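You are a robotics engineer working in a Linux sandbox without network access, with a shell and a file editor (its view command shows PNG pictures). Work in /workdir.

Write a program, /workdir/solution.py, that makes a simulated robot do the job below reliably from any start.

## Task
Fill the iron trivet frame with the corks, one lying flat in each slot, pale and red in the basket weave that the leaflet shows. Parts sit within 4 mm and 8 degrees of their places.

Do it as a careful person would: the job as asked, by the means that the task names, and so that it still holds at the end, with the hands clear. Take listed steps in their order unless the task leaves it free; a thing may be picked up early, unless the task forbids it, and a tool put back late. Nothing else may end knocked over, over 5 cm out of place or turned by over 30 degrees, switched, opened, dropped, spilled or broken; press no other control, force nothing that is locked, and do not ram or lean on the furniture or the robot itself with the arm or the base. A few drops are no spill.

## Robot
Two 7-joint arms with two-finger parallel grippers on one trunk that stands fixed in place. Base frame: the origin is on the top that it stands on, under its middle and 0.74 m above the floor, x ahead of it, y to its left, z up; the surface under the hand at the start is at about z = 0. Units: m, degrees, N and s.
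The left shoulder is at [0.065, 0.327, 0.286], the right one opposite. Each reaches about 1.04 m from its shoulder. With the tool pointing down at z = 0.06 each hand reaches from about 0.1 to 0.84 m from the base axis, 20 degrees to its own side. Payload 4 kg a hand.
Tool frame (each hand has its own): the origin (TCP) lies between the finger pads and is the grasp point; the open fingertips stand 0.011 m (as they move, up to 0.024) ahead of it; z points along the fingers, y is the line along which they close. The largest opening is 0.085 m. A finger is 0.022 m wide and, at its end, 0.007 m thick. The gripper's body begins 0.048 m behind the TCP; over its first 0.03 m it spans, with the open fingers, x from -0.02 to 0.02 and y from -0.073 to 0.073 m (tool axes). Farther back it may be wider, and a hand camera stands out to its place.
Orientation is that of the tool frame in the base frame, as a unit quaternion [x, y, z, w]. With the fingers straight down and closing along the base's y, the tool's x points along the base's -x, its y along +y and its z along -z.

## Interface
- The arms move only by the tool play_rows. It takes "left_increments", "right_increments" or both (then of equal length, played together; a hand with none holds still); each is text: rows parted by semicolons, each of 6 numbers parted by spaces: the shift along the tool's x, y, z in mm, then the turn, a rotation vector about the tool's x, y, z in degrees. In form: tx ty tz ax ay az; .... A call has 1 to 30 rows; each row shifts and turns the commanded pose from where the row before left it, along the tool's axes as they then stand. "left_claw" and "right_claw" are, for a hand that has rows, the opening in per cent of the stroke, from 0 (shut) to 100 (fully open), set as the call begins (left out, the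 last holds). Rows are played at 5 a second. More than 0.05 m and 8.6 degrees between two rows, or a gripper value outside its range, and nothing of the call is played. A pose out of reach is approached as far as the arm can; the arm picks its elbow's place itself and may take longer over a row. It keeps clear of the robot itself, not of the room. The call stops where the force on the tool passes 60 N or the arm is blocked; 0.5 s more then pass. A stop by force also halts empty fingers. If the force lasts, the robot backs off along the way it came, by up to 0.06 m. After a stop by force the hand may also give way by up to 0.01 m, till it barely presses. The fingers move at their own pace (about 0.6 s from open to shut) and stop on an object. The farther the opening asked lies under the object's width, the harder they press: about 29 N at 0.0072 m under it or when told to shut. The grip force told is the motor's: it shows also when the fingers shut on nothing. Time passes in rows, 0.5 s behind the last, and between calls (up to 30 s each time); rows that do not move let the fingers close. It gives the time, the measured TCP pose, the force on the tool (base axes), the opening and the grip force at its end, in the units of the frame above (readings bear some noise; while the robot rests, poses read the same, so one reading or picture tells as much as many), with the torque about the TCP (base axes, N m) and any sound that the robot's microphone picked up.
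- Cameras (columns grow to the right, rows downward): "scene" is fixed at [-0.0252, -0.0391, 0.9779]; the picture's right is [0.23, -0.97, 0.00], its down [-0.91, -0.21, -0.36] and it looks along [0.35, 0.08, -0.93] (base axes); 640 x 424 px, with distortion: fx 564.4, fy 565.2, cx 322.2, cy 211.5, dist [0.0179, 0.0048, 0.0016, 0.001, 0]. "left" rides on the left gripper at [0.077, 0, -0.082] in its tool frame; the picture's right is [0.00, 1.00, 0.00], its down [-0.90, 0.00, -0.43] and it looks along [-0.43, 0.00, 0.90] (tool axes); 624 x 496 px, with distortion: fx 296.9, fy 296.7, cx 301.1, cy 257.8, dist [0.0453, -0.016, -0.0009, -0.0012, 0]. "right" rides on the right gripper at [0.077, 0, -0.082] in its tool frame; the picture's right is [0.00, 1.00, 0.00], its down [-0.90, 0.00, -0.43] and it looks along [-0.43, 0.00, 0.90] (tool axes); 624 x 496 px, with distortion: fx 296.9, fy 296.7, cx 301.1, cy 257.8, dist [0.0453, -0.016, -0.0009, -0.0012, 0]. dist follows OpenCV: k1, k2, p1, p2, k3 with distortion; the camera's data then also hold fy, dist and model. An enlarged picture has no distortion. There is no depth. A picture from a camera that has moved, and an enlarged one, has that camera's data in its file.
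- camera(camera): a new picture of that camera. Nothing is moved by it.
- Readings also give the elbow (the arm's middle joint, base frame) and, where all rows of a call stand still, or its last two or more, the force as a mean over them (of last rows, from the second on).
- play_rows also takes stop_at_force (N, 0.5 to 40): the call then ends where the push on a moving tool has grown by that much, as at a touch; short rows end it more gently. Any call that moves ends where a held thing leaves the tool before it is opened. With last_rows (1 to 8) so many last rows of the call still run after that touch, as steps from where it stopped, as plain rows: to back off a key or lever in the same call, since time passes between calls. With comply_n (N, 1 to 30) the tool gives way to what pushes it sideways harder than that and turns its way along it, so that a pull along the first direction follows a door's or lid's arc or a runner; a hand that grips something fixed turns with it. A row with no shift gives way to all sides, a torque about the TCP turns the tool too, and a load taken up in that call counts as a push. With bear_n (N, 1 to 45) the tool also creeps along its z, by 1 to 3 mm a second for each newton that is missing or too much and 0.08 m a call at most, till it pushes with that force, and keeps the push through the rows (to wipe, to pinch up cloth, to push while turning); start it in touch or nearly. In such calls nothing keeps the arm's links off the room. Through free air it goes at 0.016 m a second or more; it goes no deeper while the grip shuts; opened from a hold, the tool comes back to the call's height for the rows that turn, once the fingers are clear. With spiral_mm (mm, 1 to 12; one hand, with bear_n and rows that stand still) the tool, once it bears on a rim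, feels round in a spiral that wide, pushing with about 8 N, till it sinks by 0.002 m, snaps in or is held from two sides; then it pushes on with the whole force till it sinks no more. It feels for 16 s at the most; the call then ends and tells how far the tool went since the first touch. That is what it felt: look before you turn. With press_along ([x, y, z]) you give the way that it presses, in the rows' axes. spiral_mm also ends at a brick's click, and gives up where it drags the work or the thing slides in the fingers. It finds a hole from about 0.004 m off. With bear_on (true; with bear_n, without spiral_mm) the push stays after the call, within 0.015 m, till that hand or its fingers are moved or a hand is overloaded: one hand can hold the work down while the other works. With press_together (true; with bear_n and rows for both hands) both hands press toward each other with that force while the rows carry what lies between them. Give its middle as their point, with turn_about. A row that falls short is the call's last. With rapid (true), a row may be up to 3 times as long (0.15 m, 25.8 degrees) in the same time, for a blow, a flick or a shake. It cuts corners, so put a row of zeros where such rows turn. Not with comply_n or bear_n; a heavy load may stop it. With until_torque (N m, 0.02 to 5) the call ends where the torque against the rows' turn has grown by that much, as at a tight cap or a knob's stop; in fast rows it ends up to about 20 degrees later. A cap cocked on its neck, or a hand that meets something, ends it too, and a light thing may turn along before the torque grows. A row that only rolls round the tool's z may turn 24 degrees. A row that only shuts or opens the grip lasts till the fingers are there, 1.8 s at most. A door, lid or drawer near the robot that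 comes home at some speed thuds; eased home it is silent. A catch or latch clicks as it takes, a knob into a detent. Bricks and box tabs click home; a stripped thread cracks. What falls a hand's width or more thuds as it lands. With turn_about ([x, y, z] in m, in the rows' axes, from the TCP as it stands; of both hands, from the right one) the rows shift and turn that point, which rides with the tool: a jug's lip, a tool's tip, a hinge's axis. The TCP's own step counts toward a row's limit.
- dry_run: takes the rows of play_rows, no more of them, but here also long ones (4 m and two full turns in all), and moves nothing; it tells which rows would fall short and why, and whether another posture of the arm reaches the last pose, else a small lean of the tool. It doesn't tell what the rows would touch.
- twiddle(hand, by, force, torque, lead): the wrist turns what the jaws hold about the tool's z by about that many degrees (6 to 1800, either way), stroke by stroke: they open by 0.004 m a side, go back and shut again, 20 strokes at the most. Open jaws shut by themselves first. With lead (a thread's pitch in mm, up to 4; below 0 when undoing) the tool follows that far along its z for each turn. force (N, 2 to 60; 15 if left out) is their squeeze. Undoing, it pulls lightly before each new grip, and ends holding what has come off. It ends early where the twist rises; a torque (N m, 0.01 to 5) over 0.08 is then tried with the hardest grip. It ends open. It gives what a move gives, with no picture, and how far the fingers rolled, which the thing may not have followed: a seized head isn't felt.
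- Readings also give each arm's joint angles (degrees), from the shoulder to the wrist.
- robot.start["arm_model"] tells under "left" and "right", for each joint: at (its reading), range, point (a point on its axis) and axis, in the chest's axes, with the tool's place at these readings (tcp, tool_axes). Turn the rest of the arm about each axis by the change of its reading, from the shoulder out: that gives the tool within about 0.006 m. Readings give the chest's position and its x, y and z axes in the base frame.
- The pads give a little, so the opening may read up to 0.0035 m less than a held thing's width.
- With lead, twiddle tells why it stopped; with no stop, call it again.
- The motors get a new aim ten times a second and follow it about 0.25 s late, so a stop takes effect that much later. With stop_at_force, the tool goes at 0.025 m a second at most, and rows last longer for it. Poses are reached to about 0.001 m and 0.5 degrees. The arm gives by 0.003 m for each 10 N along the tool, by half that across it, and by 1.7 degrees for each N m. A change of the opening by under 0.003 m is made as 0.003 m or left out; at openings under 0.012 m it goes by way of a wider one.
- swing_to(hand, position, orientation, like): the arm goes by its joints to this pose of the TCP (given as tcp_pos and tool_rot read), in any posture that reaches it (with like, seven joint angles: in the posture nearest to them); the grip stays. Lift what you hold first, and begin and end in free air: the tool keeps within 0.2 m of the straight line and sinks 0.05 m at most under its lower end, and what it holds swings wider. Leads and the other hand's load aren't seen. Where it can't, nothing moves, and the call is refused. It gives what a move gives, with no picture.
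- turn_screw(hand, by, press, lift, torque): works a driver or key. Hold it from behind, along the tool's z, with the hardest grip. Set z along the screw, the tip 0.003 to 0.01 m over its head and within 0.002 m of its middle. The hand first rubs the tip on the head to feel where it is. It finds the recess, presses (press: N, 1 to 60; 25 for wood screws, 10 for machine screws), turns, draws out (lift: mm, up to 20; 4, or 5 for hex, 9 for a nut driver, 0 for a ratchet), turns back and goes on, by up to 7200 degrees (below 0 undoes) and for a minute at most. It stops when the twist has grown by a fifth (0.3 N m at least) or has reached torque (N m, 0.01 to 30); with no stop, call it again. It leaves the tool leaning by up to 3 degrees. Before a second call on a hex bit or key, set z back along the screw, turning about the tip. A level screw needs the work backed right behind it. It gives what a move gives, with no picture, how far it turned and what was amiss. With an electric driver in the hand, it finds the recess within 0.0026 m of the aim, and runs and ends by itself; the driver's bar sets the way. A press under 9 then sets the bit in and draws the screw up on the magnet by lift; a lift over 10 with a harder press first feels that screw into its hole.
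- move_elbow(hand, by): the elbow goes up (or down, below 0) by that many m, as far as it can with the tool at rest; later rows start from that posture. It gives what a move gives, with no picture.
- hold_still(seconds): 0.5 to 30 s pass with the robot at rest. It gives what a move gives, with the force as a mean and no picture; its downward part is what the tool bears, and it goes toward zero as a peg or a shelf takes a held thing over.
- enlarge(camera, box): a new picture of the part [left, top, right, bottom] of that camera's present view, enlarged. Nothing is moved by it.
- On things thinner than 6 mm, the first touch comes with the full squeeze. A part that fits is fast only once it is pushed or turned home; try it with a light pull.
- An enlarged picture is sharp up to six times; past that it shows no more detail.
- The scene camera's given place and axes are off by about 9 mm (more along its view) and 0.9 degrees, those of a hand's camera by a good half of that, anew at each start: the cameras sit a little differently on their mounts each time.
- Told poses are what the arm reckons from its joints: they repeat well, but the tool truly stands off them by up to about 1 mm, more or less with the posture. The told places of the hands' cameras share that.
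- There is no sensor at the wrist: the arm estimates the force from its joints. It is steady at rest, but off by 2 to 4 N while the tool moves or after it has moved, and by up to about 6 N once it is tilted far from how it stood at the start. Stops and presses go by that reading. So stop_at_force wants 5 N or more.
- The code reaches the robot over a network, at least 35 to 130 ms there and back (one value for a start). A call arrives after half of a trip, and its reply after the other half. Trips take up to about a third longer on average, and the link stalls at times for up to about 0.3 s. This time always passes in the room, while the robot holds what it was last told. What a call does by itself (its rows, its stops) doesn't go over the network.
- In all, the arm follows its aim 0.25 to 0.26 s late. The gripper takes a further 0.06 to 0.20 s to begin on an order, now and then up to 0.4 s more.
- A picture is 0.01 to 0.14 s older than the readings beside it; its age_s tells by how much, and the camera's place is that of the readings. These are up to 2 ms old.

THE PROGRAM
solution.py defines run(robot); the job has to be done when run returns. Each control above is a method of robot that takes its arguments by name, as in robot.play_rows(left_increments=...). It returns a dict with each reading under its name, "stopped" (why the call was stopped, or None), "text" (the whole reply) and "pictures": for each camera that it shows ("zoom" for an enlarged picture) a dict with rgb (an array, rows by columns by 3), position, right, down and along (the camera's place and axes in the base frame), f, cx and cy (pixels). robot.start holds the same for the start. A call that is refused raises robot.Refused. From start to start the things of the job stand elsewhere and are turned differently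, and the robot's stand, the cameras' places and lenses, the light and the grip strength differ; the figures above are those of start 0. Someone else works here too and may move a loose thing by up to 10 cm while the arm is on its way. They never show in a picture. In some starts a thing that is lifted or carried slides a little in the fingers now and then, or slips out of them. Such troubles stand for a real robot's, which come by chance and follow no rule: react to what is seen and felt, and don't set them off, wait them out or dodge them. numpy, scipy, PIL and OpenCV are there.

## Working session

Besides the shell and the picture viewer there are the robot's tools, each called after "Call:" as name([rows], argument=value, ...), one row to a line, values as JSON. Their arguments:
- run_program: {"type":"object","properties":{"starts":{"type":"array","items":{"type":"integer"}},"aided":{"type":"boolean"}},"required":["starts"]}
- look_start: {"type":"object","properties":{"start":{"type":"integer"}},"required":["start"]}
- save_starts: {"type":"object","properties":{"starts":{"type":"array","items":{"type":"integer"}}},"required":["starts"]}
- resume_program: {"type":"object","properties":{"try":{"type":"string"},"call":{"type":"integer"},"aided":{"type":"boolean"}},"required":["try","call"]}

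Start 0 reads:
clock: 0.0
left_tcp_pos: [0.4185, 0.3461, 0.2985]
left_tool_rot: [0.0, 1.0, 0.001, 0.001]
left_contact_force: [0.0, 0.0, 0.0]
left_wrist_torque: [0.0, 0.0, 0.0]
left_width: 0.0851
left_gripper_force: 0.0
left_joint angles: [120.1, -47.2, 72.5, 101.0, 44.7, 95.0, 130.0]
left_elbow: [0.221, 0.5891, 0.5761]
right_tcp_pos: [0.3756, -0.018, 0.3139]
right_tool_rot: [0.0, 1.0, 0.0, 0.0]
right_contact_force: [0.0, 0.0, 0.0]
right_wrist_torque: [0.0, 0.0, 0.0]
right_width: 0.0851
right_gripper_force: 0.1
right_joint angles: [42.0, 18.9, -3.5, 82.3, 1.2, 78.8, 134.5]
right_elbow: [0.165, -0.243, 0.684]
chest position: [-0.0001, 0.0, 0.2858]
chest axes: [[1.0, 0.0004, 0.0], [-0.0004, 1.0, 0.0], [0.0, 0.0, 1.0]]
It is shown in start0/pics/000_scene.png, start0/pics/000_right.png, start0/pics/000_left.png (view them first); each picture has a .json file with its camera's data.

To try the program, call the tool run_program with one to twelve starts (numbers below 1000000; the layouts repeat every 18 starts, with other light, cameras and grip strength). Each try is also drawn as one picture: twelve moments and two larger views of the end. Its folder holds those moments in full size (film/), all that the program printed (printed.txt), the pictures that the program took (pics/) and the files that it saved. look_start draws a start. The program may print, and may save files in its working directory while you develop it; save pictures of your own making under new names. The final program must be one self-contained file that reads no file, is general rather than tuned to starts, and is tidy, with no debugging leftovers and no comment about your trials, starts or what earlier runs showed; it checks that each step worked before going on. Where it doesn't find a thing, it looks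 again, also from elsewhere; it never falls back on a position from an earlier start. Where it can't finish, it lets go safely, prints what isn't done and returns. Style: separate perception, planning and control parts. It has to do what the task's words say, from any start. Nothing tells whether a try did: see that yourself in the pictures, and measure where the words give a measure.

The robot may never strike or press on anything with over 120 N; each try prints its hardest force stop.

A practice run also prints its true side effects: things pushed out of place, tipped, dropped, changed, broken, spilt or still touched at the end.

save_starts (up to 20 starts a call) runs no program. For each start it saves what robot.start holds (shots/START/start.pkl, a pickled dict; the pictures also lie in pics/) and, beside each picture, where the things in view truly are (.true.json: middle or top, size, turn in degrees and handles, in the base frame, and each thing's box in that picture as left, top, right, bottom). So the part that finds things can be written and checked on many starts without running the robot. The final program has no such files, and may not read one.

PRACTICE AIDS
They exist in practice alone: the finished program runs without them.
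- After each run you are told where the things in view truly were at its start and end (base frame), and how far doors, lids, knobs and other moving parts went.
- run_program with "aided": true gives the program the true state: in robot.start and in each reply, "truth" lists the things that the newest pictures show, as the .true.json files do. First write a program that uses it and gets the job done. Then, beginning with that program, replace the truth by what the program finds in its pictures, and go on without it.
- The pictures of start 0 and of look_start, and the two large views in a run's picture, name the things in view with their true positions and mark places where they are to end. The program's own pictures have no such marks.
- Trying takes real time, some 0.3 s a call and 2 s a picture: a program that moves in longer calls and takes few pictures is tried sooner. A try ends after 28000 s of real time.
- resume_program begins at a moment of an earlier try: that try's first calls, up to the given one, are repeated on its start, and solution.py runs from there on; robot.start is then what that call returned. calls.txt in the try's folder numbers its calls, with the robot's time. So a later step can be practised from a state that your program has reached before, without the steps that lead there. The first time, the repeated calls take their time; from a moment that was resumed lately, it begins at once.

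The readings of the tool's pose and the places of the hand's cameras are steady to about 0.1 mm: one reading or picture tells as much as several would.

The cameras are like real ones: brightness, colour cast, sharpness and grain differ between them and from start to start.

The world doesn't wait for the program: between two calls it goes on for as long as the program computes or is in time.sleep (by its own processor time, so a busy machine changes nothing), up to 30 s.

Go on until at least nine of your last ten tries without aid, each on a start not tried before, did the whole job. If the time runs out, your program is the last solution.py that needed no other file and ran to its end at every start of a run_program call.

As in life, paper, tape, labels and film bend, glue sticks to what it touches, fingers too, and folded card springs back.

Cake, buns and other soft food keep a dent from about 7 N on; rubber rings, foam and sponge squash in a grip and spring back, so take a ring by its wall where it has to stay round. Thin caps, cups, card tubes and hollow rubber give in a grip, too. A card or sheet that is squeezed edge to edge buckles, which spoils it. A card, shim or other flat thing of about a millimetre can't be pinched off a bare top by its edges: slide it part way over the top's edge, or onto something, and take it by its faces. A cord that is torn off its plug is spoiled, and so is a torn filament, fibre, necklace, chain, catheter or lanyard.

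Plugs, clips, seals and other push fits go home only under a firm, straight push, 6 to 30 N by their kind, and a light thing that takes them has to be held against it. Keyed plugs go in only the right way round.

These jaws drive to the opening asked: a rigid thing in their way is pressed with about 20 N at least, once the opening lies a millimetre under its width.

```bash
cd /workdir; ls -laR . | head -50; cat start0/pics/*.json; nproc; free -g; python3 -c "import cv2, numpy, scipy; print(cv2.__version__, numpy.__version__, scipy.__version__)"
```

```text
.:
total 16
drwxr-xr-x  4 agent agent 4096 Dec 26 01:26 .
drwxr-xr-x 22 root  root  4096 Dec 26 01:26 ..
drwxr-xr-x  2 agent agent 4096 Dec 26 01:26 pics
drwxr-xr-x  3 agent agent 4096 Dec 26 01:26 start0

./pics:
total 8
drwxr-xr-x 2 agent agent 4096 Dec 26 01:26 .
drwxr-xr-x 4 agent agent 4096 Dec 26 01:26 ..

./start0:
total 12
drwxr-xr-x 3 agent agent 4096 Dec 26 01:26 .
drwxr-xr-x 4 agent agent 4096 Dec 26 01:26 ..
drwxr-xr-x 2 agent agent 4096 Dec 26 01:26 pics

./start0/pics:
total 1316
drwxr-xr-x 2 agent agent   4096 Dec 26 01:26 .
drwxr-xr-x 3 agent agent   4096 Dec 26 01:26 ..
-rw-r--r-- 1 agent agent    270 Jan  1  1970 000_left.json
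-rw-r--r-- 1 agent agent 415629 Jan  1  1970 000_left.png
-rw-r--r-- 1 agent agent    273 Jan  1  1970 000_right.json
-rw-r--r-- 1 agent agent 476916 Jan  1  1970 000_right.png
-rw-r--r-- 1 agent agent    276 Jan  1  1970 000_scene.json
-rw-r--r-- 1 agent agent 428171 Jan  1  1970 000_scene.png
{"position": [0.3417, 0.3462, 0.3802], "right": [-0.0007, 1.0, 0.0014], "down": [0.9023, 0.0001, 0.431], "along": [0.431, 0.0015, -0.9023], "f": 296.9, "cx": 301.1, "cy": 257.8, "fy": 296.7, "dist": [0.0453, -0.016, -0.0009, -0.0012, 0], "model": "radial", "age_s": 0.1}{"position": [0.2993, -0.0177, 0.396], "right": [-0.0018, 1.0, -0.0003], "down": [0.903, 0.0018, 0.4296], "along": [0.4296, 0.0005, -0.903], "f": 296.9, "cx": 301.1, "cy": 257.8, "fy": 296.7, "dist": [0.0453, -0.016, -0.0009, -0.0012, 0], "model": "radial", "age_s": 0.101}{"position": [-0.0252, -0.0391, 0.9779], "right": [0.2298, -0.9732, 0.0], "down": [-0.9071, -0.2142, -0.3622], "along": [0.3525, 0.0832, -0.9321], "f": 564.4, "cx": 322.2, "cy": 211.5, "fy": 565.2, "dist": [0.0179, 0.0048, 0.0016, 0.001, 0], "model": "radial", "age_s": 0.083}2
               total        used        free      shared  buff/cache   available
Mem:               3           0           3           0           0           3
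Swap:              0           0           0
4.12.0 2.3.5 1.16.1
```

View /workdir/start0/pics/000_scene.png

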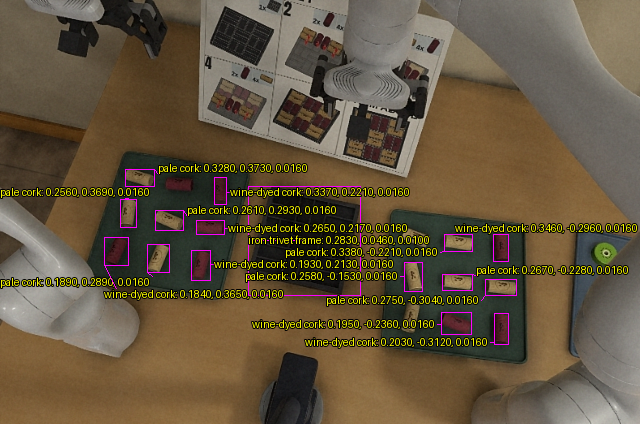

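View /workdir/start0/pics/000_right.png

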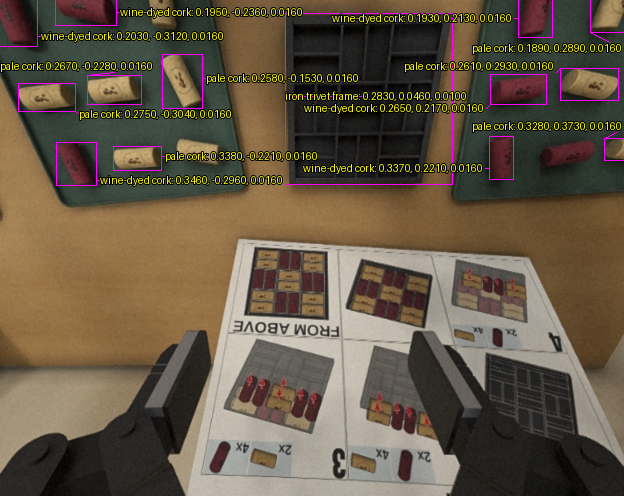

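View /workdir/start0/pics/000_left.png

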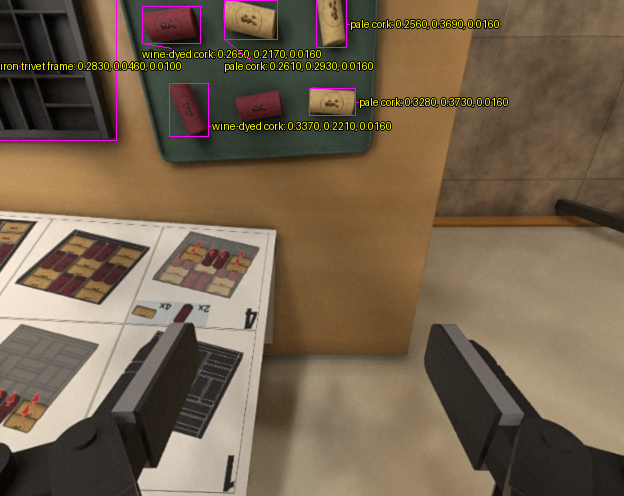

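Call:
save_starts(starts=[0,1,2,3,4,5,6,7,8,9,10,11,12,13,14,15,16,17])

```text
shots/0: start.pkl, pics/000_scene.true.json, pics/000_right.true.json, pics/000_left.true.json
shots/1: start.pkl, pics/000_scene.true.json, pics/000_right.true.json, pics/000_left.true.json
shots/2: start.pkl, pics/000_scene.true.json, pics/000_right.true.json, pics/000_left.true.json
shots/3: start.pkl, pics/000_scene.true.json, pics/000_right.true.json, pics/000_left.true.json
shots/4: start.pkl, pics/000_scene.true.json, pics/000_right.true.json, pics/000_left.true.json
shots/5: start.pkl, pics/000_scene.true.json, pics/000_right.true.json, pics/000_left.true.json
shots/6: start.pkl, pics/000_scene.true.json, pics/000_right.true.json, pics/000_left.true.json
shots/7: start.pkl, pics/000_scene.true.json, pics/000_right.true.json, pics/000_left.true.json
shots/8: start.pkl, pics/000_scene.true.json, pics/000_right.true.json, pics/000_left.true.json
shots/9: start.pkl, pics/000_scene.true.json, pics/000_right.true.json, pics/000_left.true.json
shots/10: start.pkl, pics/000_scene.true.json, pics/000_right.true.json, pics/000_left.true.json
shots/11: start.pkl, pics/000_scene.true.json, pics/000_right.true.json, pics/000_left.true.json
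shots/12: start.pkl, pics/000_scene.true.json, pics/000_right.true.json, pics/000_left.true.json
shots/13: start.pkl, pics/000_scene.true.json, pics/000_right.true.json, pics/000_left.true.json
shots/14: start.pkl, pics/000_scene.true.json, pics/000_right.true.json, pics/000_left.true.json
shots/15: start.pkl, pics/000_scene.true.json, pics/000_right.true.json, pics/000_left.true.json
shots/16: start.pkl, pics/000_scene.true.json, pics/000_right.true.json, pics/000_left.true.json
shots/17: start.pkl, pics/000_scene.true.json, pics/000_right.true.json, pics/000_left.true.json
```

```bash
cd /workdir; ls -R shots/0; cat shots/0/pics/000_scene.true.json; echo; python3 -c "
import pickle
s=pickle.load(open('shots/0/start.pkl','rb'))
for k,v in s.items():
    if k=='pictures':
        for c,p in v.items():
            print(c,{a:(b if a!='rgb' else b.shape) for a,b in p.items()})
    else: print(k,v)
"
```

```text
shots/0:
pics
start.pkl

shots/0/pics:
000_left.json
000_left.png
000_left.true.json
000_right.json
000_right.png
000_right.true.json
000_scene.json
000_scene.png
000_scene.true.json
{"time_s": 0.0, "things": [{"name": "iron trivet frame", "centre": [0.283, 0.046, 0.01], "size": [0.168, 0.168, 0.019], "yaw": 90.0, "tilt": 0, "foot_top_z": [0.0, 0.019], "box": [248, 186, 360, 295]}, {"name": "pale cork", "centre": [0.189, 0.289, 0.016], "size": [0.022, 0.022, 0.046], "yaw": 87.0, "tilt": 90, "foot_top_z": [0.003, 0.029], "box": [147, 244, 169, 272]}, {"name": "pale cork", "centre": [0.338, -0.221, 0.016], "size": [0.022, 0.022, 0.046], "yaw": 5.0, "tilt": 90, "foot_top_z": [0.003, 0.029], "box": [444, 234, 472, 251]}, {"name": "wine-dyed cork", "centre": [0.193, 0.213, 0.016], "size": [0.022, 0.022, 0.046], "yaw": 93.0, "tilt": 90, "foot_top_z": [0.003, 0.029], "box":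 [191, 250, 210, 280]}, {"name": "wine-dyed cork", "centre": [0.337, 0.221, 0.016], "size": [0.022, 0.022, 0.046], "yaw": 108.0, "tilt": 90, "foot_top_z": [0.003, 0.029], "box": [214, 177, 226, 204]}, {"name": "pale cork", "centre": [0.256, 0.369, 0.016], "size": [0.022, 0.022, 0.046], "yaw": 102.0, "tilt": 90, "foot_top_z": [0.003, 0.029], "box": [120, 199, 136, 227]}, {"name": "pale cork", "centre": [0.258, -0.153, 0.016], "size": [0.022, 0.022, 0.046], "yaw": 111.0, "tilt": 90, "foot_top_z": [0.003, 0.029], "box": [404, 262, 422, 291]}, {"name": "wine-dyed cork", "centre": [0.184, 0.365, 0.016], "size": [0.022, 0.022, 0.046], "yaw": 85.0, "tilt": 90, "foot_top_z": [0.003, 0.029], "box": [104, 237, 128, 265]}, {"name": "wine-dyed cork", "centre": [0.265, 0.217, 0.016], "size": [0.022, 0.022, 0.046], "yaw": 7.0, "tilt": 90, "foot_top_z": [0.003, 0.029], "box": [196, 220, 224, 234]}, {"name": "pale cork", "centre": [0.261, 0.293, 0.016], "size": [0.022, 0.022, 0.046], "yaw": -10.0, "tilt": 90, "foot_top_z": [0.003, 0.029], "box": [155, 210, 183, 230]}, {"name": "pale cork", "centre": [0.275, -0.304, 0.016], "size": [0.022, 0.022, 0.046], "yaw": 7.0, "tilt": 90, "foot_top_z": [0.003, 0.029], "box": [485, 279, 516, 295]}, {"name": "wine-dyed cork", "centre": [0.203, -0.312, 0.016], "size": [0.022, 0.022, 0.046], "yaw": 95.0, "tilt": 90, "foot_top_z": [0.003, 0.029], "box": [494, 313, 508, 344]}, {"name": "wine-dyed cork", "centre": [0.346, -0.296, 0.016], "size": [0.022, 0.022, 0.046], "yaw": 100.0, "tilt": 90, "foot_top_z": [0.003, 0.029], "box": [493, 234, 508, 261]}, {"name": "pale cork", "centre": [0.267, -0.228, 0.016], "size": [0.022, 0.022, 0.046], "yaw": 7.0, "tilt": 90, "foot_top_z": [0.003, 0.029], "box": [442, 274, 472, 290]}, {"name": "pale cork", "centre": [0.328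, 0.373, 0.016], "size": [0.022, 0.022, 0.046], "yaw": -4.0, "tilt": 90, "foot_top_z": [0.003, 0.029], "box": [125, 169, 154, 186]}, {"name": "wine-dyed cork", "centre": [0.195, -0.236, 0.016], "size": [0.022, 0.022, 0.046], "yaw": -8.0, "tilt": 90, "foot_top_z": [0.003, 0.029], "box": [441, 312, 471, 334]}]}
stopped None
text clock: 0.0
left_tcp_pos: [0.4185, 0.3461, 0.2985]
left_tool_rot: [0.0, 1.0, 0.001, 0.001]
left_contact_force: [0.0, 0.0, 0.0]
left_wrist_torque: [0.0, 0.0, 0.0]
left_width: 0.0851
left_gripper_force: 0.0
left_joint angles: [120.1, -47.2, 72.5, 101.0, 44.7, 95.0, 130.0]
left_elbow: [0.221, 0.5891, 0.5761]
right_tcp_pos: [0.3756, -0.018, 0.3139]
right_tool_rot: [0.0, 1.0, 0.0, 0.0]
right_contact_force: [0.0, 0.0, 0.0]
right_wrist_torque: [0.0, 0.0, 0.0]
right_width: 0.0851
right_gripper_force: 0.1
right_joint angles: [42.0, 18.9, -3.5, 82.3, 1.2, 78.8, 134.5]
right_elbow: [0.165, -0.243, 0.684]
chest position: [-0.0001, 0.0, 0.2858]
chest axes: [[1.0, 0.0004, 0.0], [-0.0004, 1.0, 0.0], [0.0, 0.0, 1.0]]
clock 0.0
left_tcp_pos [0.4185, 0.3461, 0.2985]
left_tool_rot [0.0, 1.0, 0.001, 0.001]
left_contact_force [0.0, 0.0, 0.0]
left_wrist_torque [0.0, 0.0, 0.0]
left_width 0.0851
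left_gripper_force 0.0
left_joint angles [120.1, -47.2, 72.5, 101.0, 44.7, 95.0, 130.0]
left_elbow [0.221, 0.5891, 0.5761]
right_tcp_pos [0.3756, -0.018, 0.3139]
right_tool_rot [0.0, 1.0, 0.0, 0.0]
right_contact_force [0.0, 0.0, 0.0]
right_wrist_torque [0.0, 0.0, 0.0]
right_width 0.0851
right_gripper_force 0.1
right_joint angles [42.0, 18.9, -3.5, 82.3, 1.2, 78.8, 134.5]
right_elbow [0.165, -0.243, 0.684]
chest position [-0.0001, 0.0, 0.2858]
chest axes [[1.0, 0.0004, 0.0], [-0.0004, 1.0, 0.0], [0.0, 0.0, 1.0]]
scene {'position': array([-0.0252, -0.0391,  0.9779]), 'right': array([ 0.2298, -0.9732,  0.    ]), 'down': array([-0.9071, -0.2142, -0.3622]), 'along': array([ 0.3525,  0.0832, -0.9321]), 'f': 564.4, 'cx': 322.2, 'cy': 211.5, 'fy': 565.2, 'dist': array([0.0179, 0.0048, 0.0016, 0.001 , 0.    ]), 'model': 'radial', 'age_s': 0.083, 'rgb': (424, 640, 3)}
right {'position': array([ 0.2993, -0.0177,  0.396 ]), 'right': array([-1.8e-03,  1.0e+00, -3.0e-04]), 'down': array([0.903 , 0.0018, 0.4296]), 'along': array([ 4.296e-01,  5.000e-04, -9.030e-01]), 'f': 296.9, 'cx': 301.1, 'cy': 257.8, 'fy': 296.7, 'dist': array([ 0.0453, -0.016 , -0.0009, -0.0012,  0.    ]), 'model': 'radial', 'age_s': 0.101, 'rgb': (496, 624, 3)}
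left {'position': array([0.3417, 0.3462, 0.3802]), 'right': array([-7.0e-04,  1.0e+00,  1.4e-03]), 'down': array([9.023e-01, 1.000e-04, 4.310e-01]), 'along': array([ 0.431 ,  0.0015, -0.9023]), 'f': 296.9, 'cx': 301.1, 'cy': 257.8, 'fy': 296.7, 'dist': array([ 0.0453, -0.016 , -0.0009, -0.0012,  0.    ]), 'model': 'radial', 'age_s': 0.1, 'rgb': (496, 624, 3)}
arm_model {'left': {'at': [120.09, -47.16, 72.49, 101.0, 44.72, 95.0, 129.97], 'range': [[-175.0, 175.0], [-126.0, 126.0], [-175.0, 175.0], [2.0, 145.0], [-175.0, 175.0], [-117.0, 117.0], [-175.0, 175.0]], 'point': [[0.06, 0.33, -0.1283], [0.0647, 0.3273, 0.0], [0.1475, 0.4576, 0.1431], [0.2211, 0.5884, 0.2906], [0.3506, 0.4266, 0.3131], [0.4182, 0.3455, 0.3223], [0.4183, 0.3457, 0.1549]], 'axis': [[0.0, 0.0, -1.0], [0.8652, -0.5014, 0.0], [0.3677, 0.6345, 0.6799], [0.5854, 0.4101, -0.6993], [0.6391, -0.7642, 0.0869], [0.7669, 0.6417, 0.0024], [0.0016, 0.0018, -1.0]], 'slides': [False, False, False, False, False, False, False], 'tcp': [0.4186, 0.3459, 0.0128], 'tool_axes': [[-1.0, 0.0009, -0.0016], [0.0009, 1.0, 0.0018], [0.0016, 0.0018, -1.0]]}, 'right': {'at': [42.04, 18.89, -3.48, 82.28, 1.17, 78.84, 134.45], 'range': [[-175.0, 175.0], [-126.0, 126.0], [-175.0, 175.0], [2.0, 145.0], [-175.0, 175.0], [-117.0, 117.0], [-175.0, 175.0]], 'point': [[0.06, -0.33, -0.1283], [0.0636, -0.334, 0.0], [0.1185, -0.2931, 0.1991], [0.1645, -0.243, 0.3983], [0.3032, -0.0925, 0.3581], [0.3758, -0.0182, 0.3376], [0.3758, -0.0181, 0.1702]], 'axis': [[0.0, 0.0, 1.0], [-0.6696, 0.7427, 0.0], [-0.2405, -0.2168, -0.9461], [-0.7111, 0.7028, 0.0197], [-0.687, -0.7005, 0.1932], [-0.714, 0.7001, -0.0003], [-0.0004, 0.0, 1.0]], 'slides': [False, False, False, False, False, False, False], 'tcp': [0.3758, -0.0181, 0.0281], 'tool_axes': [[-1.0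, -0.0002, -0.0004], [-0.0002, 1.0, 0.0], [0.0004, 0.0, -1.0]]}}
```

```bash
cd /workdir; mkdir -p my; python3 -c "
import pickle, numpy as np
from PIL import Image
for g in range(3):
    ims=[pickle.load(open(f'shots/{i}/start.pkl','rb'))['pictures']['scene']['rgb'] for i in range(6*g,6*g+6)]
    Image.fromarray(np.vstack([np.hstack(ims[0:2]),np.hstack(ims[2:4]),np.hstack(ims[4:6])])).save(f'my/scenes{g}.png')
"
```

```text
(no output)
```

View /workdir/my/scenes0.png

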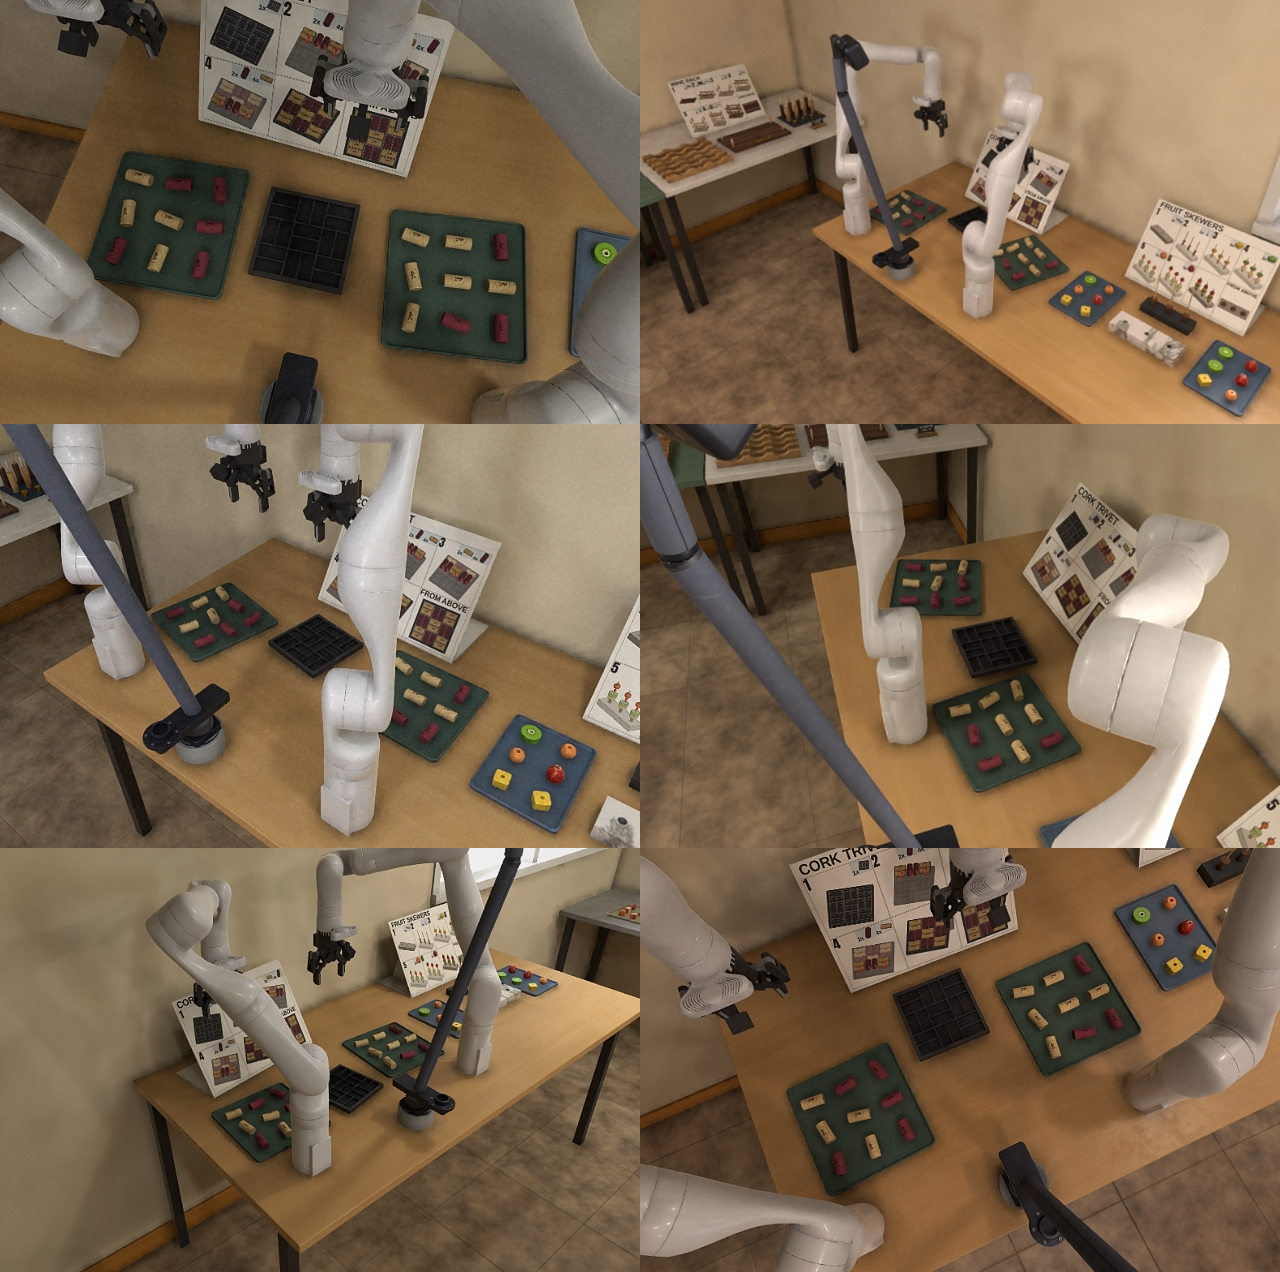

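View /workdir/my/scenes1.png

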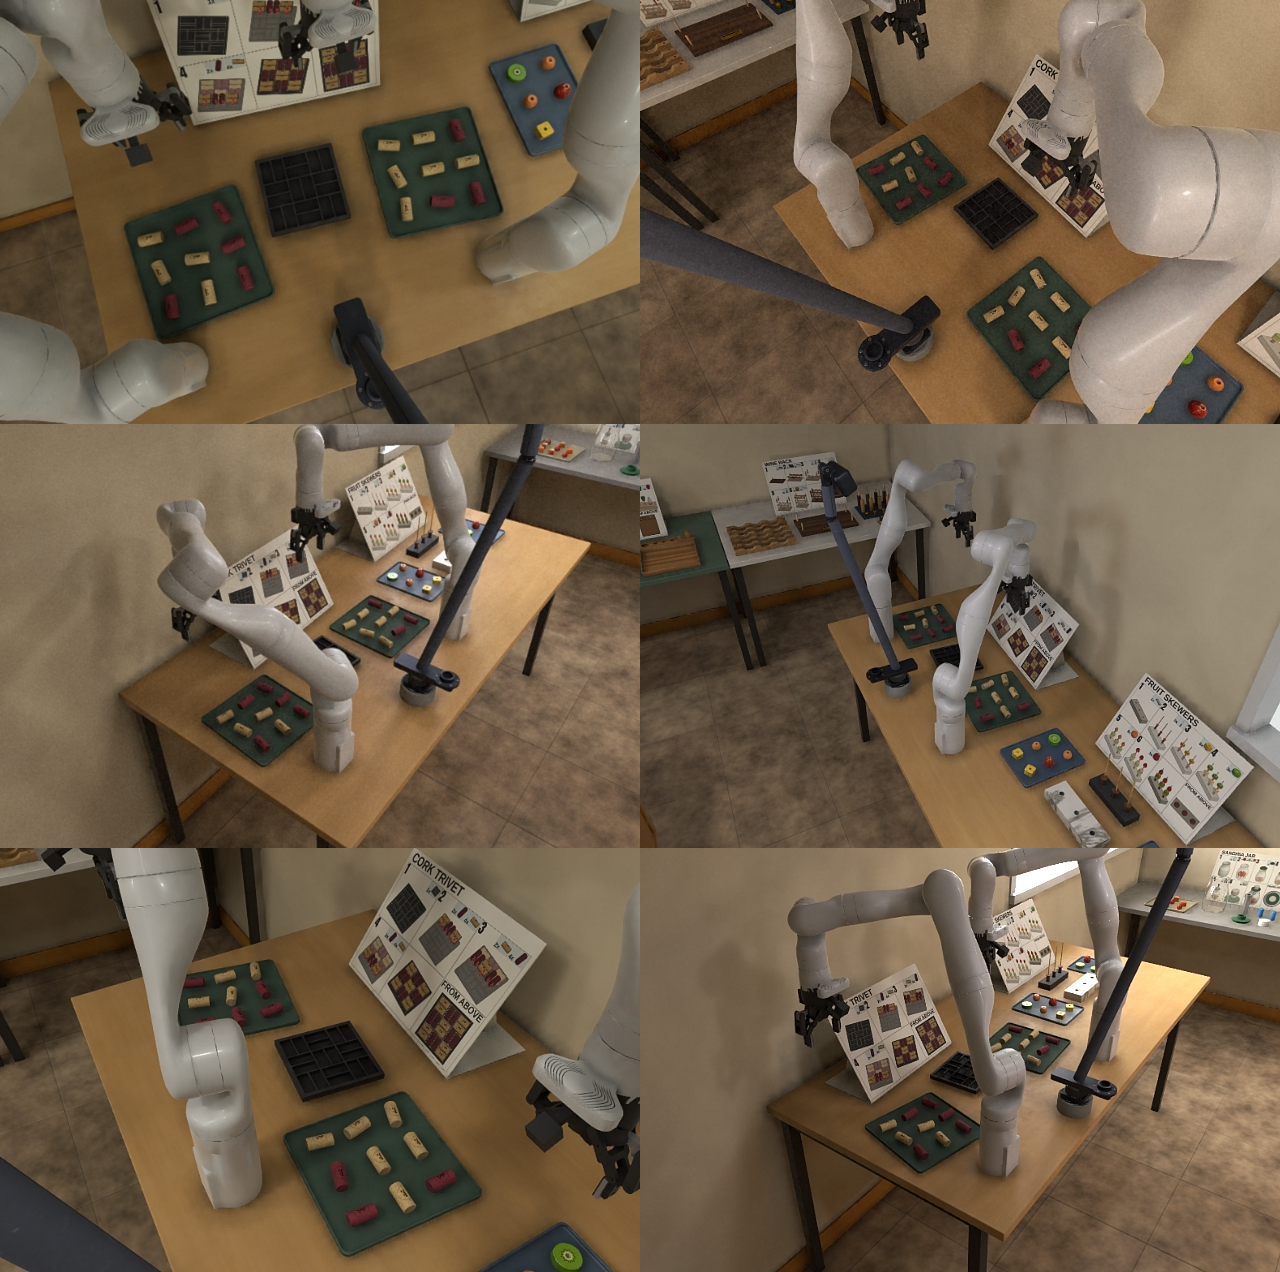

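View /workdir/my/scenes2.png

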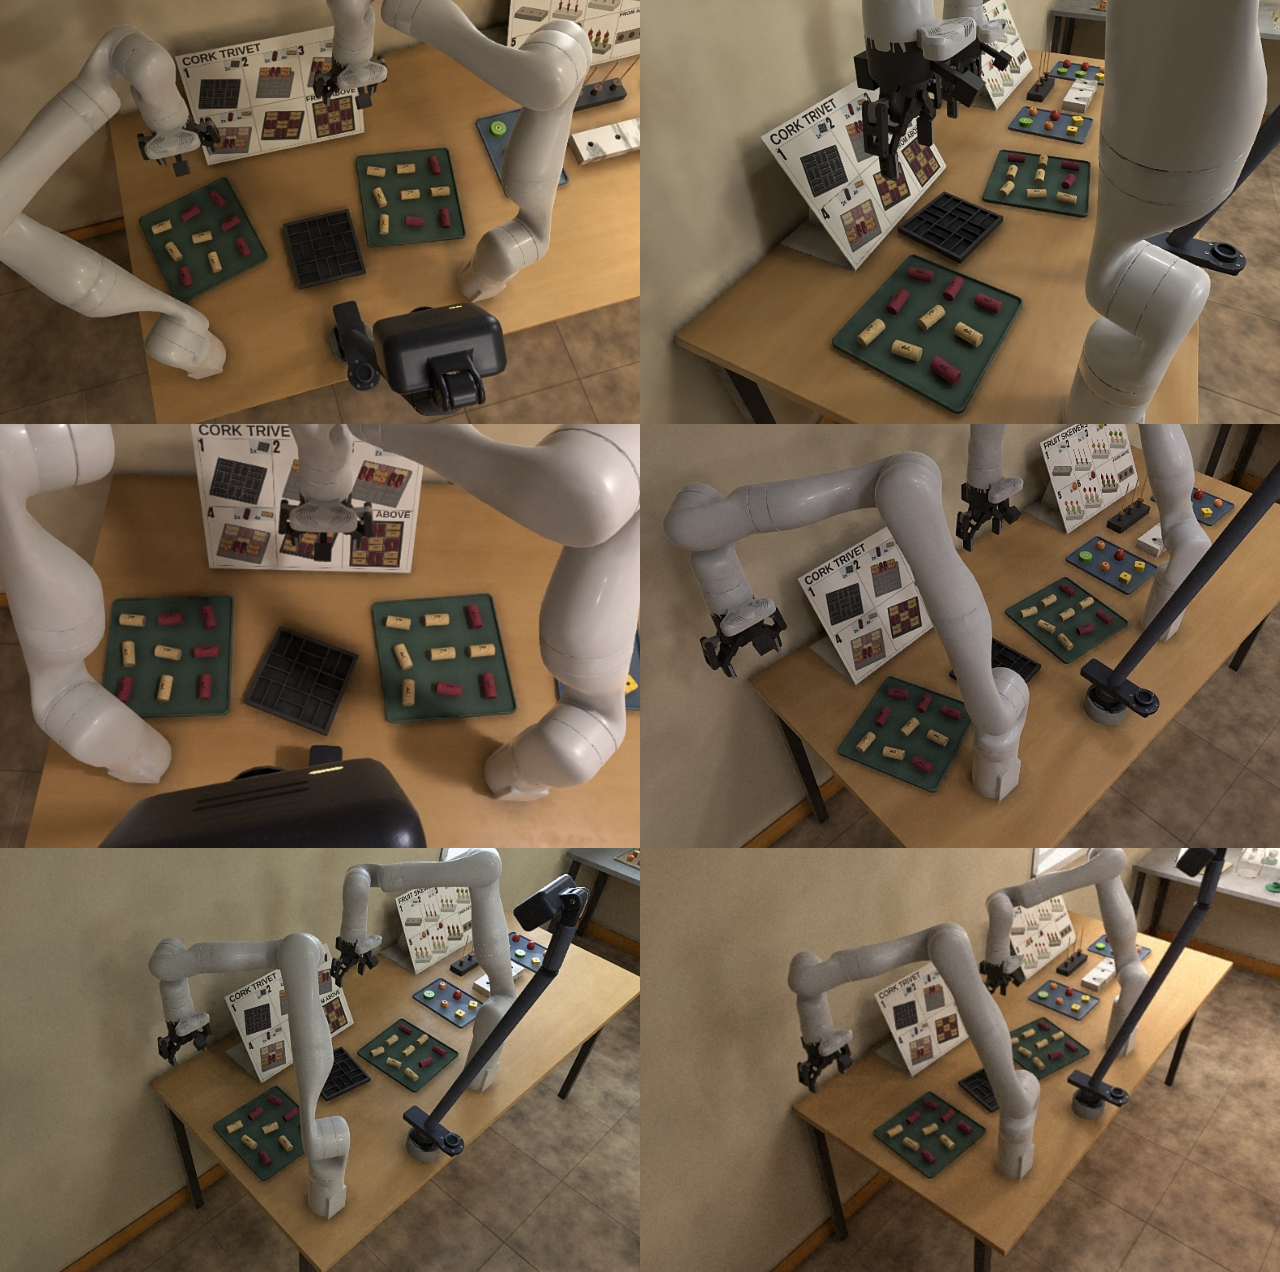

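```bash
cd /workdir; python3 -c "
import pickle, json, numpy as np
for i in range(18):
    s=pickle.load(open(f'shots/{i}/start.pkl','rb'))
    th={}
    for c in ['scene','left','right']:
        for t in json.load(open(f'shots/{i}/pics/000_{c}.true.json'))['things']:
            th[(t['name'],tuple(t.get('centre',t.get('top',[]))))]=t
    fr=[t for t in th.values() if 'cork' not in t['name']]
    ck=np.array([t['centre'] for t in th.values() if 'cork' in t['name']])
    print(i,[(t['name'],t['centre'],t['yaw'],t['size']) for t in fr],len(ck),ck.min(0),ck.max(0))
    print('    L',s['left_tcp_pos'],s['left_tool_rot'],s['left_joint angles'],'R',s['right_tcp_pos'],s['right_tool_rot'],s['right_joint angles'], s['chest position'])
    p=s['pictures']['left']; print('    ',p['rgb'].shape,p['f'],p['cx'],p['cy'],p['dist'],p['model'], s['pictures']['right']['f'], s['pictures']['scene']['f'])
"
```

```text
0 [('iron trivet frame', [0.283, 0.046, 0.01], 90.0, [0.168, 0.168, 0.019])] 15 [ 0.184 -0.312  0.016] [0.346 0.373 0.016]
    L [0.4185, 0.3461, 0.2985] [0.0, 1.0, 0.001, 0.001] [120.1, -47.2, 72.5, 101.0, 44.7, 95.0, 130.0] R [0.3756, -0.018, 0.3139] [0.0, 1.0, 0.0, 0.0] [42.0, 18.9, -3.5, 82.3, 1.2, 78.8, 134.5] [-0.0001, 0.0, 0.2858]
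     (496, 624, 3) 296.9 301.1 257.8 [ 0.0453 -0.016  -0.0009 -0.0012  0.    ] radial 296.9 564.4
1 [('iron trivet frame', [0.409, 0.01, 0.01], 171.0, [0.168, 0.168, 0.019])] 15 [ 0.193 -0.378  0.016] [0.423 0.362 0.016]
    L [0.4546, 0.298, 0.3094] [0.0, 1.0, -0.003, 0.001] [-43.1, 27.4, -72.3, 90.4, 26.2, 81.4, 148.8] R [0.4342, -0.1513, 0.3301] [0.0, 1.0, 0.0, 0.0] [-5.4, 19.5, -43.7, 84.2, 13.5, 81.7, 141.5] [0.0001, 0.0, 0.2858]
     (496, 624, 3) 296.9 301.1 257.8 [ 0.0453 -0.016  -0.0009 -0.0012  0.    ] radial 296.9 564.4
2 [('iron trivet frame', [0.388, 0.005, 0.01], -10.0, [0.168, 0.168, 0.019])] 15 [ 0.224 -0.363  0.016] [0.445 0.378 0.016]
    L [0.407, 0.2143, 0.3239] [0.0, 1.0, 0.0, 0.001] [-36.6, 25.0, -79.8, 93.1, 24.8, 82.8, 134.5] R [0.3692, -0.072, 0.3322] [0.0, 1.0, 0.0, 0.0] [27.7, 13.6, -15.4, 86.8, 3.6, 80.1, 136.6] [-0.0001, 0.0002, 0.2859]
     (496, 624, 3) 296.9 301.1 257.8 [ 0.0453 -0.016  -0.0009 -0.0012  0.    ] radial 296.9 564.4
3 [('iron trivet frame', [0.325, 0.501, 0.01], -90.0, [0.168, 0.168, 0.019])] 15 [0.166 0.176 0.016] [0.352 0.879 0.016]
    L [0.0644, 0.8016, 0.2695] [0.0, 1.0, 0.0, 0.0] [-80.6, 24.0, 13.6, 83.3, -5.7, 73.4, -85.3] R [0.375, 0.0297, 0.2939] [0.0, 1.0, 0.0, 0.0] [51.1, 23.9, 3.9, 78.4, -1.6, 77.7, 132.8] [-0.0, -0.0001, 0.2859]
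     (496, 624, 3) 296.9 301.1 257.8 [ 0.0453 -0.016  -0.0009 -0.0012  0.    ] radial 296.9 564.4
4 [('iron trivet frame', [0.225, 0.061, 0.01], 100.0, [0.168, 0.168, 0.019])] 15 [ 0.182 -0.299  0.016] [0.363 0.389 0.016]
    L [0.4377, 0.3226, 0.2838] [-0.002, 1.0, -0.002, 0.0] [-51.8, 35.8, -86.6, 96.8, 36.0, 82.3, 140.3] R [0.3759, -0.01, 0.2994] [0.0, 1.0, 0.0, 0.0] [44.4, 20.0, -1.2, 83.3, 0.4, 76.6, 134.4] [-0.0001, -0.0001, 0.2859]
     (496, 624, 3) 296.9 301.1 257.8 [ 0.0453 -0.016  -0.0009 -0.0012  0.    ] radial 296.9 564.4
5 [('iron trivet frame', [0.404, 0.001, 0.01], -91.0, [0.168, 0.168, 0.019])] 15 [ 0.192 -0.342  0.016] [0.373 0.329 0.016]
    L [0.4552, 0.2962, 0.2805] [0.0, 1.0, 0.0, 0.0] [132.0, -48.3, 79.8, 97.2, 47.4, 92.7, 125.8] R [0.4493, -0.0985, 0.2852] [0.0, 1.0, 0.0, 0.0] [10.5, 23.8, -30.2, 83.9, 12.1, 75.6, 138.5] [-0.0001, 0.0002, 0.2857]
     (496, 624, 3) 296.9 301.1 257.8 [ 0.0453 -0.016  -0.0009 -0.0012  0.    ] radial 296.9 456.1
6 [('iron trivet frame', [0.324, 0.005, 0.01], 176.0, [0.168, 0.168, 0.019])] 15 [ 0.177 -0.351  0.016] [0.349 0.329 0.016]
    L [0.4066, 0.2148, 0.2874] [0.0, 1.0, 0.0, 0.0] [-15.2, 13.1, -41.1, 98.9, 9.1, 71.3, 151.9] R [0.4516, -0.0862, 0.2821] [0.0, 1.0, 0.0, 0.001] [13.6, 24.7, -27.7, 82.7, 11.6, 75.4, 138.0] [-0.0003, -0.0, 0.2858]
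     (496, 624, 3) 296.9 301.1 257.8 [ 0.0453 -0.016  -0.0009 -0.0012  0.    ] radial 296.9 484.3
7 [('iron trivet frame', [0.383, 0.119, 0.01], -93.0, [0.168, 0.168, 0.019])] 15 [ 0.169 -0.247  0.016] [0.363 0.463 0.016]
    L [0.4529, 0.5544, 0.2703] [-0.001, 1.0, 0.0, -0.001] [-6.7, 23.2, 34.1, 87.5, -13.3, 73.5, -137.6] R [0.3756, -0.0218, 0.311] [0.0, 1.0, 0.0, 0.0] [41.4, 18.6, -3.9, 83.3, 1.3, 78.1, 134.7] [-0.0001, -0.0, 0.2859]
     (496, 624, 3) 296.9 301.1 257.8 [ 0.0453 -0.016  -0.0009 -0.0012  0.    ] radial 296.9 379.0
8 [('iron trivet frame', [0.3, 0.055, 0.01], -8.0, [0.168, 0.168, 0.019])] 15 [ 0.187 -0.29   0.016] [0.367 0.416 0.016]
    L [0.4462, 0.3748, 0.2657] [-0.001, 1.0, 0.0, 0.001] [-57.2, 40.6, -87.8, 97.4, 41.0, 82.9, 144.0] R [0.3764, 0.0087, 0.3428] [0.0, 1.0, 0.001, 0.0] [48.1, 20.8, 2.1, 74.2, -0.8, 85.0, 133.9] [-0.0, -0.0001, 0.2861]
     (496, 624, 3) 296.9 301.1 257.8 [ 0.0453 -0.016  -0.0009 -0.0012  0.    ] radial 296.9 564.4
9 [('iron trivet frame', [0.264, 0.047, 0.01], -6.0, [0.168, 0.168, 0.019])] 15 [ 0.174 -0.299  0.016] [0.37  0.394 0.016]
    L [0.4894, 0.4444, 0.2973] [0.0, 1.0, 0.0, 0.0] [9.8, 21.1, 36.2, 85.6, -12.6, 77.4, -152.7] R [0.4565, -0.0532, 0.2738] [0.0, 1.0, 0.0, 0.0] [26.1, 26.2, -13.7, 79.5, 6.2, 75.0, 139.9] [0.0, -0.0, 0.2858]
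     (496, 624, 3) 296.9 301.1 257.8 [ 0.0453 -0.016  -0.0009 -0.0012  0.    ] radial 296.9 564.4
10 [('iron trivet frame', [0.33, 0.497, 0.01], -98.0, [0.168, 0.168, 0.019])] 15 [0.154 0.162 0.016] [0.355 0.86  0.016]
    L [0.0644, 0.8016, 0.2762] [0.0, 1.0, 0.0, 0.0] [-77.6, 23.9, 18.2, 82.6, -7.6, 74.7, -83.7] R [0.3759, 0.011, 0.2451] [-0.001, 1.0, 0.0, 0.0] [47.5, 24.2, 0.7, 87.3, -0.3, 68.5, 133.3] [0.0001, 0.0, 0.2858]
     (496, 624, 3) 296.9 301.1 257.8 [ 0.0453 -0.016  -0.0009 -0.0012  0.    ] radial 296.9 548.0
11 [('iron trivet frame', [0.356, 0.04, 0.01], -86.0, [0.168, 0.168, 0.019])] 15 [ 0.203 -0.291  0.016] [0.377 0.423 0.016]
    L [0.5173, 0.4542, 0.2857] [0.0, 1.0, 0.0, 0.0] [18.7, 30.4, 56.4, 81.8, -25.2, 81.2, -142.1] R [0.3733, -0.0456, 0.3048] [0.0, 1.0, 0.0, 0.0] [37.2, 16.6, -6.5, 87.4, 1.9, 76.1, 136.1] [0.0001, -0.0, 0.2856]
     (496, 624, 3) 296.9 301.1 257.8 [ 0.0453 -0.016  -0.0009 -0.0012  0.    ] radial 296.9 564.4
12 [('iron trivet frame', [0.232, 0.002, 0.01], 89.0, [0.168, 0.168, 0.019])] 15 [ 0.227 -0.331  0.016] [0.426 0.373 0.016]
    L [0.3944, 0.2365, 0.3366] [0.001, 1.0, 0.0, 0.001] [130.8, -34.0, 77.7, 97.2, 33.2, 90.7, 125.0] R [0.4464, -0.1115, 0.3252] [0.0, 1.0, 0.001, 0.001] [11.4, 20.6, -26.3, 80.1, 9.1, 81.3, 142.4] [-0.0, -0.0, 0.2859]
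     (496, 624, 3) 296.9 301.1 257.8 [ 0.0453 -0.016  -0.0009 -0.0012  0.    ] radial 296.9 564.4
13 [('iron trivet frame', [0.431, 0.016, 0.01], -102.0, [0.168, 0.168, 0.019])] 15 [ 0.232 -0.33   0.016] [0.433 0.346 0.016]
    L [0.372, 0.2704, 0.3434] [-0.002, 1.0, -0.001, 0.001] [109.6, -18.1, 79.8, 100.4, 17.9, 83.2, 147.3] R [0.452, -0.0842, 0.2518] [-0.001, 1.0, 0.0, 0.0] [13.0, 26.5, -28.9, 86.2, 13.2, 70.7, 136.3] [0.0, 0.0, 0.2856]
     (496, 624, 3) 296.9 301.1 257.8 [ 0.0453 -0.016  -0.0009 -0.0012  0.    ] radial 296.9 434.5
14 [('iron trivet frame', [0.218, 0.053, 0.01], 161.0, [0.168, 0.168, 0.019])] 15 [ 0.181 -0.299  0.016] [0.361 0.399 0.016]
    L [0.4439, 0.4429, 0.3324] [-0.001, 1.0, 0.0, 0.0] [34.5, 22.2, 74.0, 89.2, -21.4, 84.7, -139.8] R [0.3754, 0.0135, 0.249] [-0.001, 1.0, -0.001, 0.0] [45.9, 24.3, -2.0, 86.4, 0.9, 69.4, 132.0] [0.0, 0.0001, 0.2858]
     (496, 624, 3) 296.9 301.1 257.8 [ 0.0453 -0.016  -0.0009 -0.0012  0.    ] radial 296.9 564.4
15 [('iron trivet frame', [0.261, 0.107, 0.01], -83.0, [0.168, 0.168, 0.019])] 15 [ 0.177 -0.263  0.016] [0.377 0.474 0.016]
    L [0.4245, 0.6066, 0.3262] [0.0, 1.0, -0.001, -0.001] [-16.8, 21.6, 31.1, 78.6, -11.0, 83.0, -132.5] R [0.3733, 0.0484, 0.3364] [0.0, 1.0, 0.0, 0.0] [51.3, 24.9, 1.8, 69.1, -0.8, 86.1, 130.4] [0.0001, 0.0001, 0.2859]
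     (496, 624, 3) 296.9 301.1 257.8 [ 0.0453 -0.016  -0.0009 -0.0012  0.    ] radial 296.9 564.4
16 [('iron trivet frame', [0.374, 0.003, 0.01], -100.0, [0.168, 0.168, 0.019])] 15 [ 0.209 -0.328  0.016] [0.408 0.373 0.016]
    L [0.5245, 0.4132, 0.2608] [-0.001, 1.0, 0.0, 0.001] [29.0, 36.0, 68.1, 85.6, -33.5, 80.9, -139.6] R [0.4454, -0.1156, 0.2968] [0.0, 1.0, 0.0, 0.001] [5.8, 22.4, -34.0, 84.5, 12.6, 76.8, 139.4] [-0.0, -0.0001, 0.286]
     (496, 624, 3) 296.9 301.1 257.8 [ 0.0453 -0.016  -0.0009 -0.0012  0.    ] radial 296.9 564.4
17 [('iron trivet frame', [0.284, 0.107, 0.01], 76.0, [0.168, 0.168, 0.019])] 15 [ 0.181 -0.257  0.016] [0.402 0.465 0.016]
    L [0.4541, 0.6062, 0.311] [0.0, 1.0, 0.0, 0.0] [-16.6, 25.1, 29.8, 75.9, -12.3, 82.1, -134.4] R [0.3756, -0.0141, 0.2484] [0.001, 1.0, 0.0, -0.001] [42.4, 21.8, -3.4, 90.4, 1.3, 67.8, 133.8] [-0.0, -0.0, 0.2857]
     (496, 624, 3) 296.9 301.1 257.8 [ 0.0453 -0.016  -0.0009 -0.0012  0.    ] radial 296.9 564.4
```

Call:
look_start(start=14)

```text
clock: 0.0
left_tcp_pos: [0.4439, 0.4429, 0.3324]
left_tool_rot: [-0.001, 1.0, 0.0, 0.0]
left_contact_force: [0.0, 0.0, 0.0]
left_wrist_torque: [0.0, 0.0, 0.0]
left_width: 0.0851
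left_gripper_force: 0.1
left_joint angles: [34.5, 22.2, 74.0, 89.2, -21.4, 84.7, -139.8]
left_elbow: [0.201, 0.2449, 0.6729]
right_tcp_pos: [0.3754, 0.0135, 0.249]
right_tool_rot: [-0.001, 1.0, -0.001, 0.0]
right_contact_force: [0.0, 0.0, 0.0]
right_wrist_torque: [0.0, 0.0, 0.0]
right_width: 0.0851
right_gripper_force: 0.1
right_joint angles: [45.9, 24.3, -2.0, 86.4, 0.9, 69.4, 132.0]
right_elbow: [0.1842, -0.2102, 0.6691]
chest position: [0.0, 0.0001, 0.2858]
chest axes: [[1.0, 0.0004, 0.0], [-0.0004, 1.0, 0.0], [0.0, 0.0, 1.0]]
pictures: runs/002_start14/pics/000_scene.png, runs/002_start14/pics/000_right.png, runs/002_start14/pics/000_left.png
```

View /workdir/runs/002_start14/pics/000_right.png

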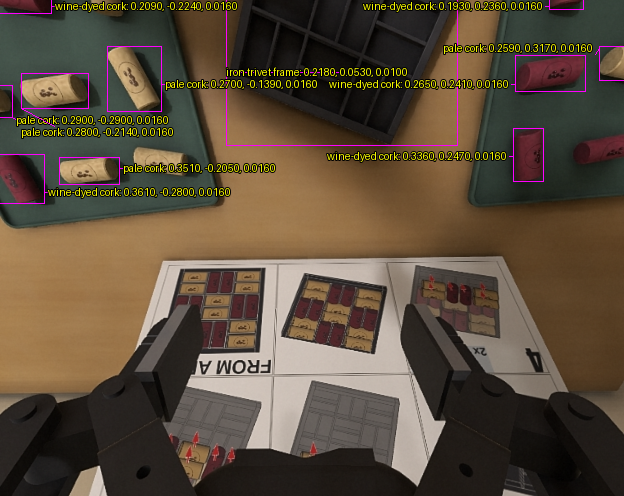

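```bash
cd /workdir; python3 -c "
import pickle, numpy as np
from PIL import Image
ims=[pickle.load(open(f'shots/{i}/start.pkl','rb'))['pictures']['right']['rgb'] for i in [1,2,4,8,12,13]]
Image.fromarray(np.vstack([np.hstack(ims[0:3]),np.hstack(ims[3:6])])).save(f'my/rights.png')
"
```

```text
(no output)
```

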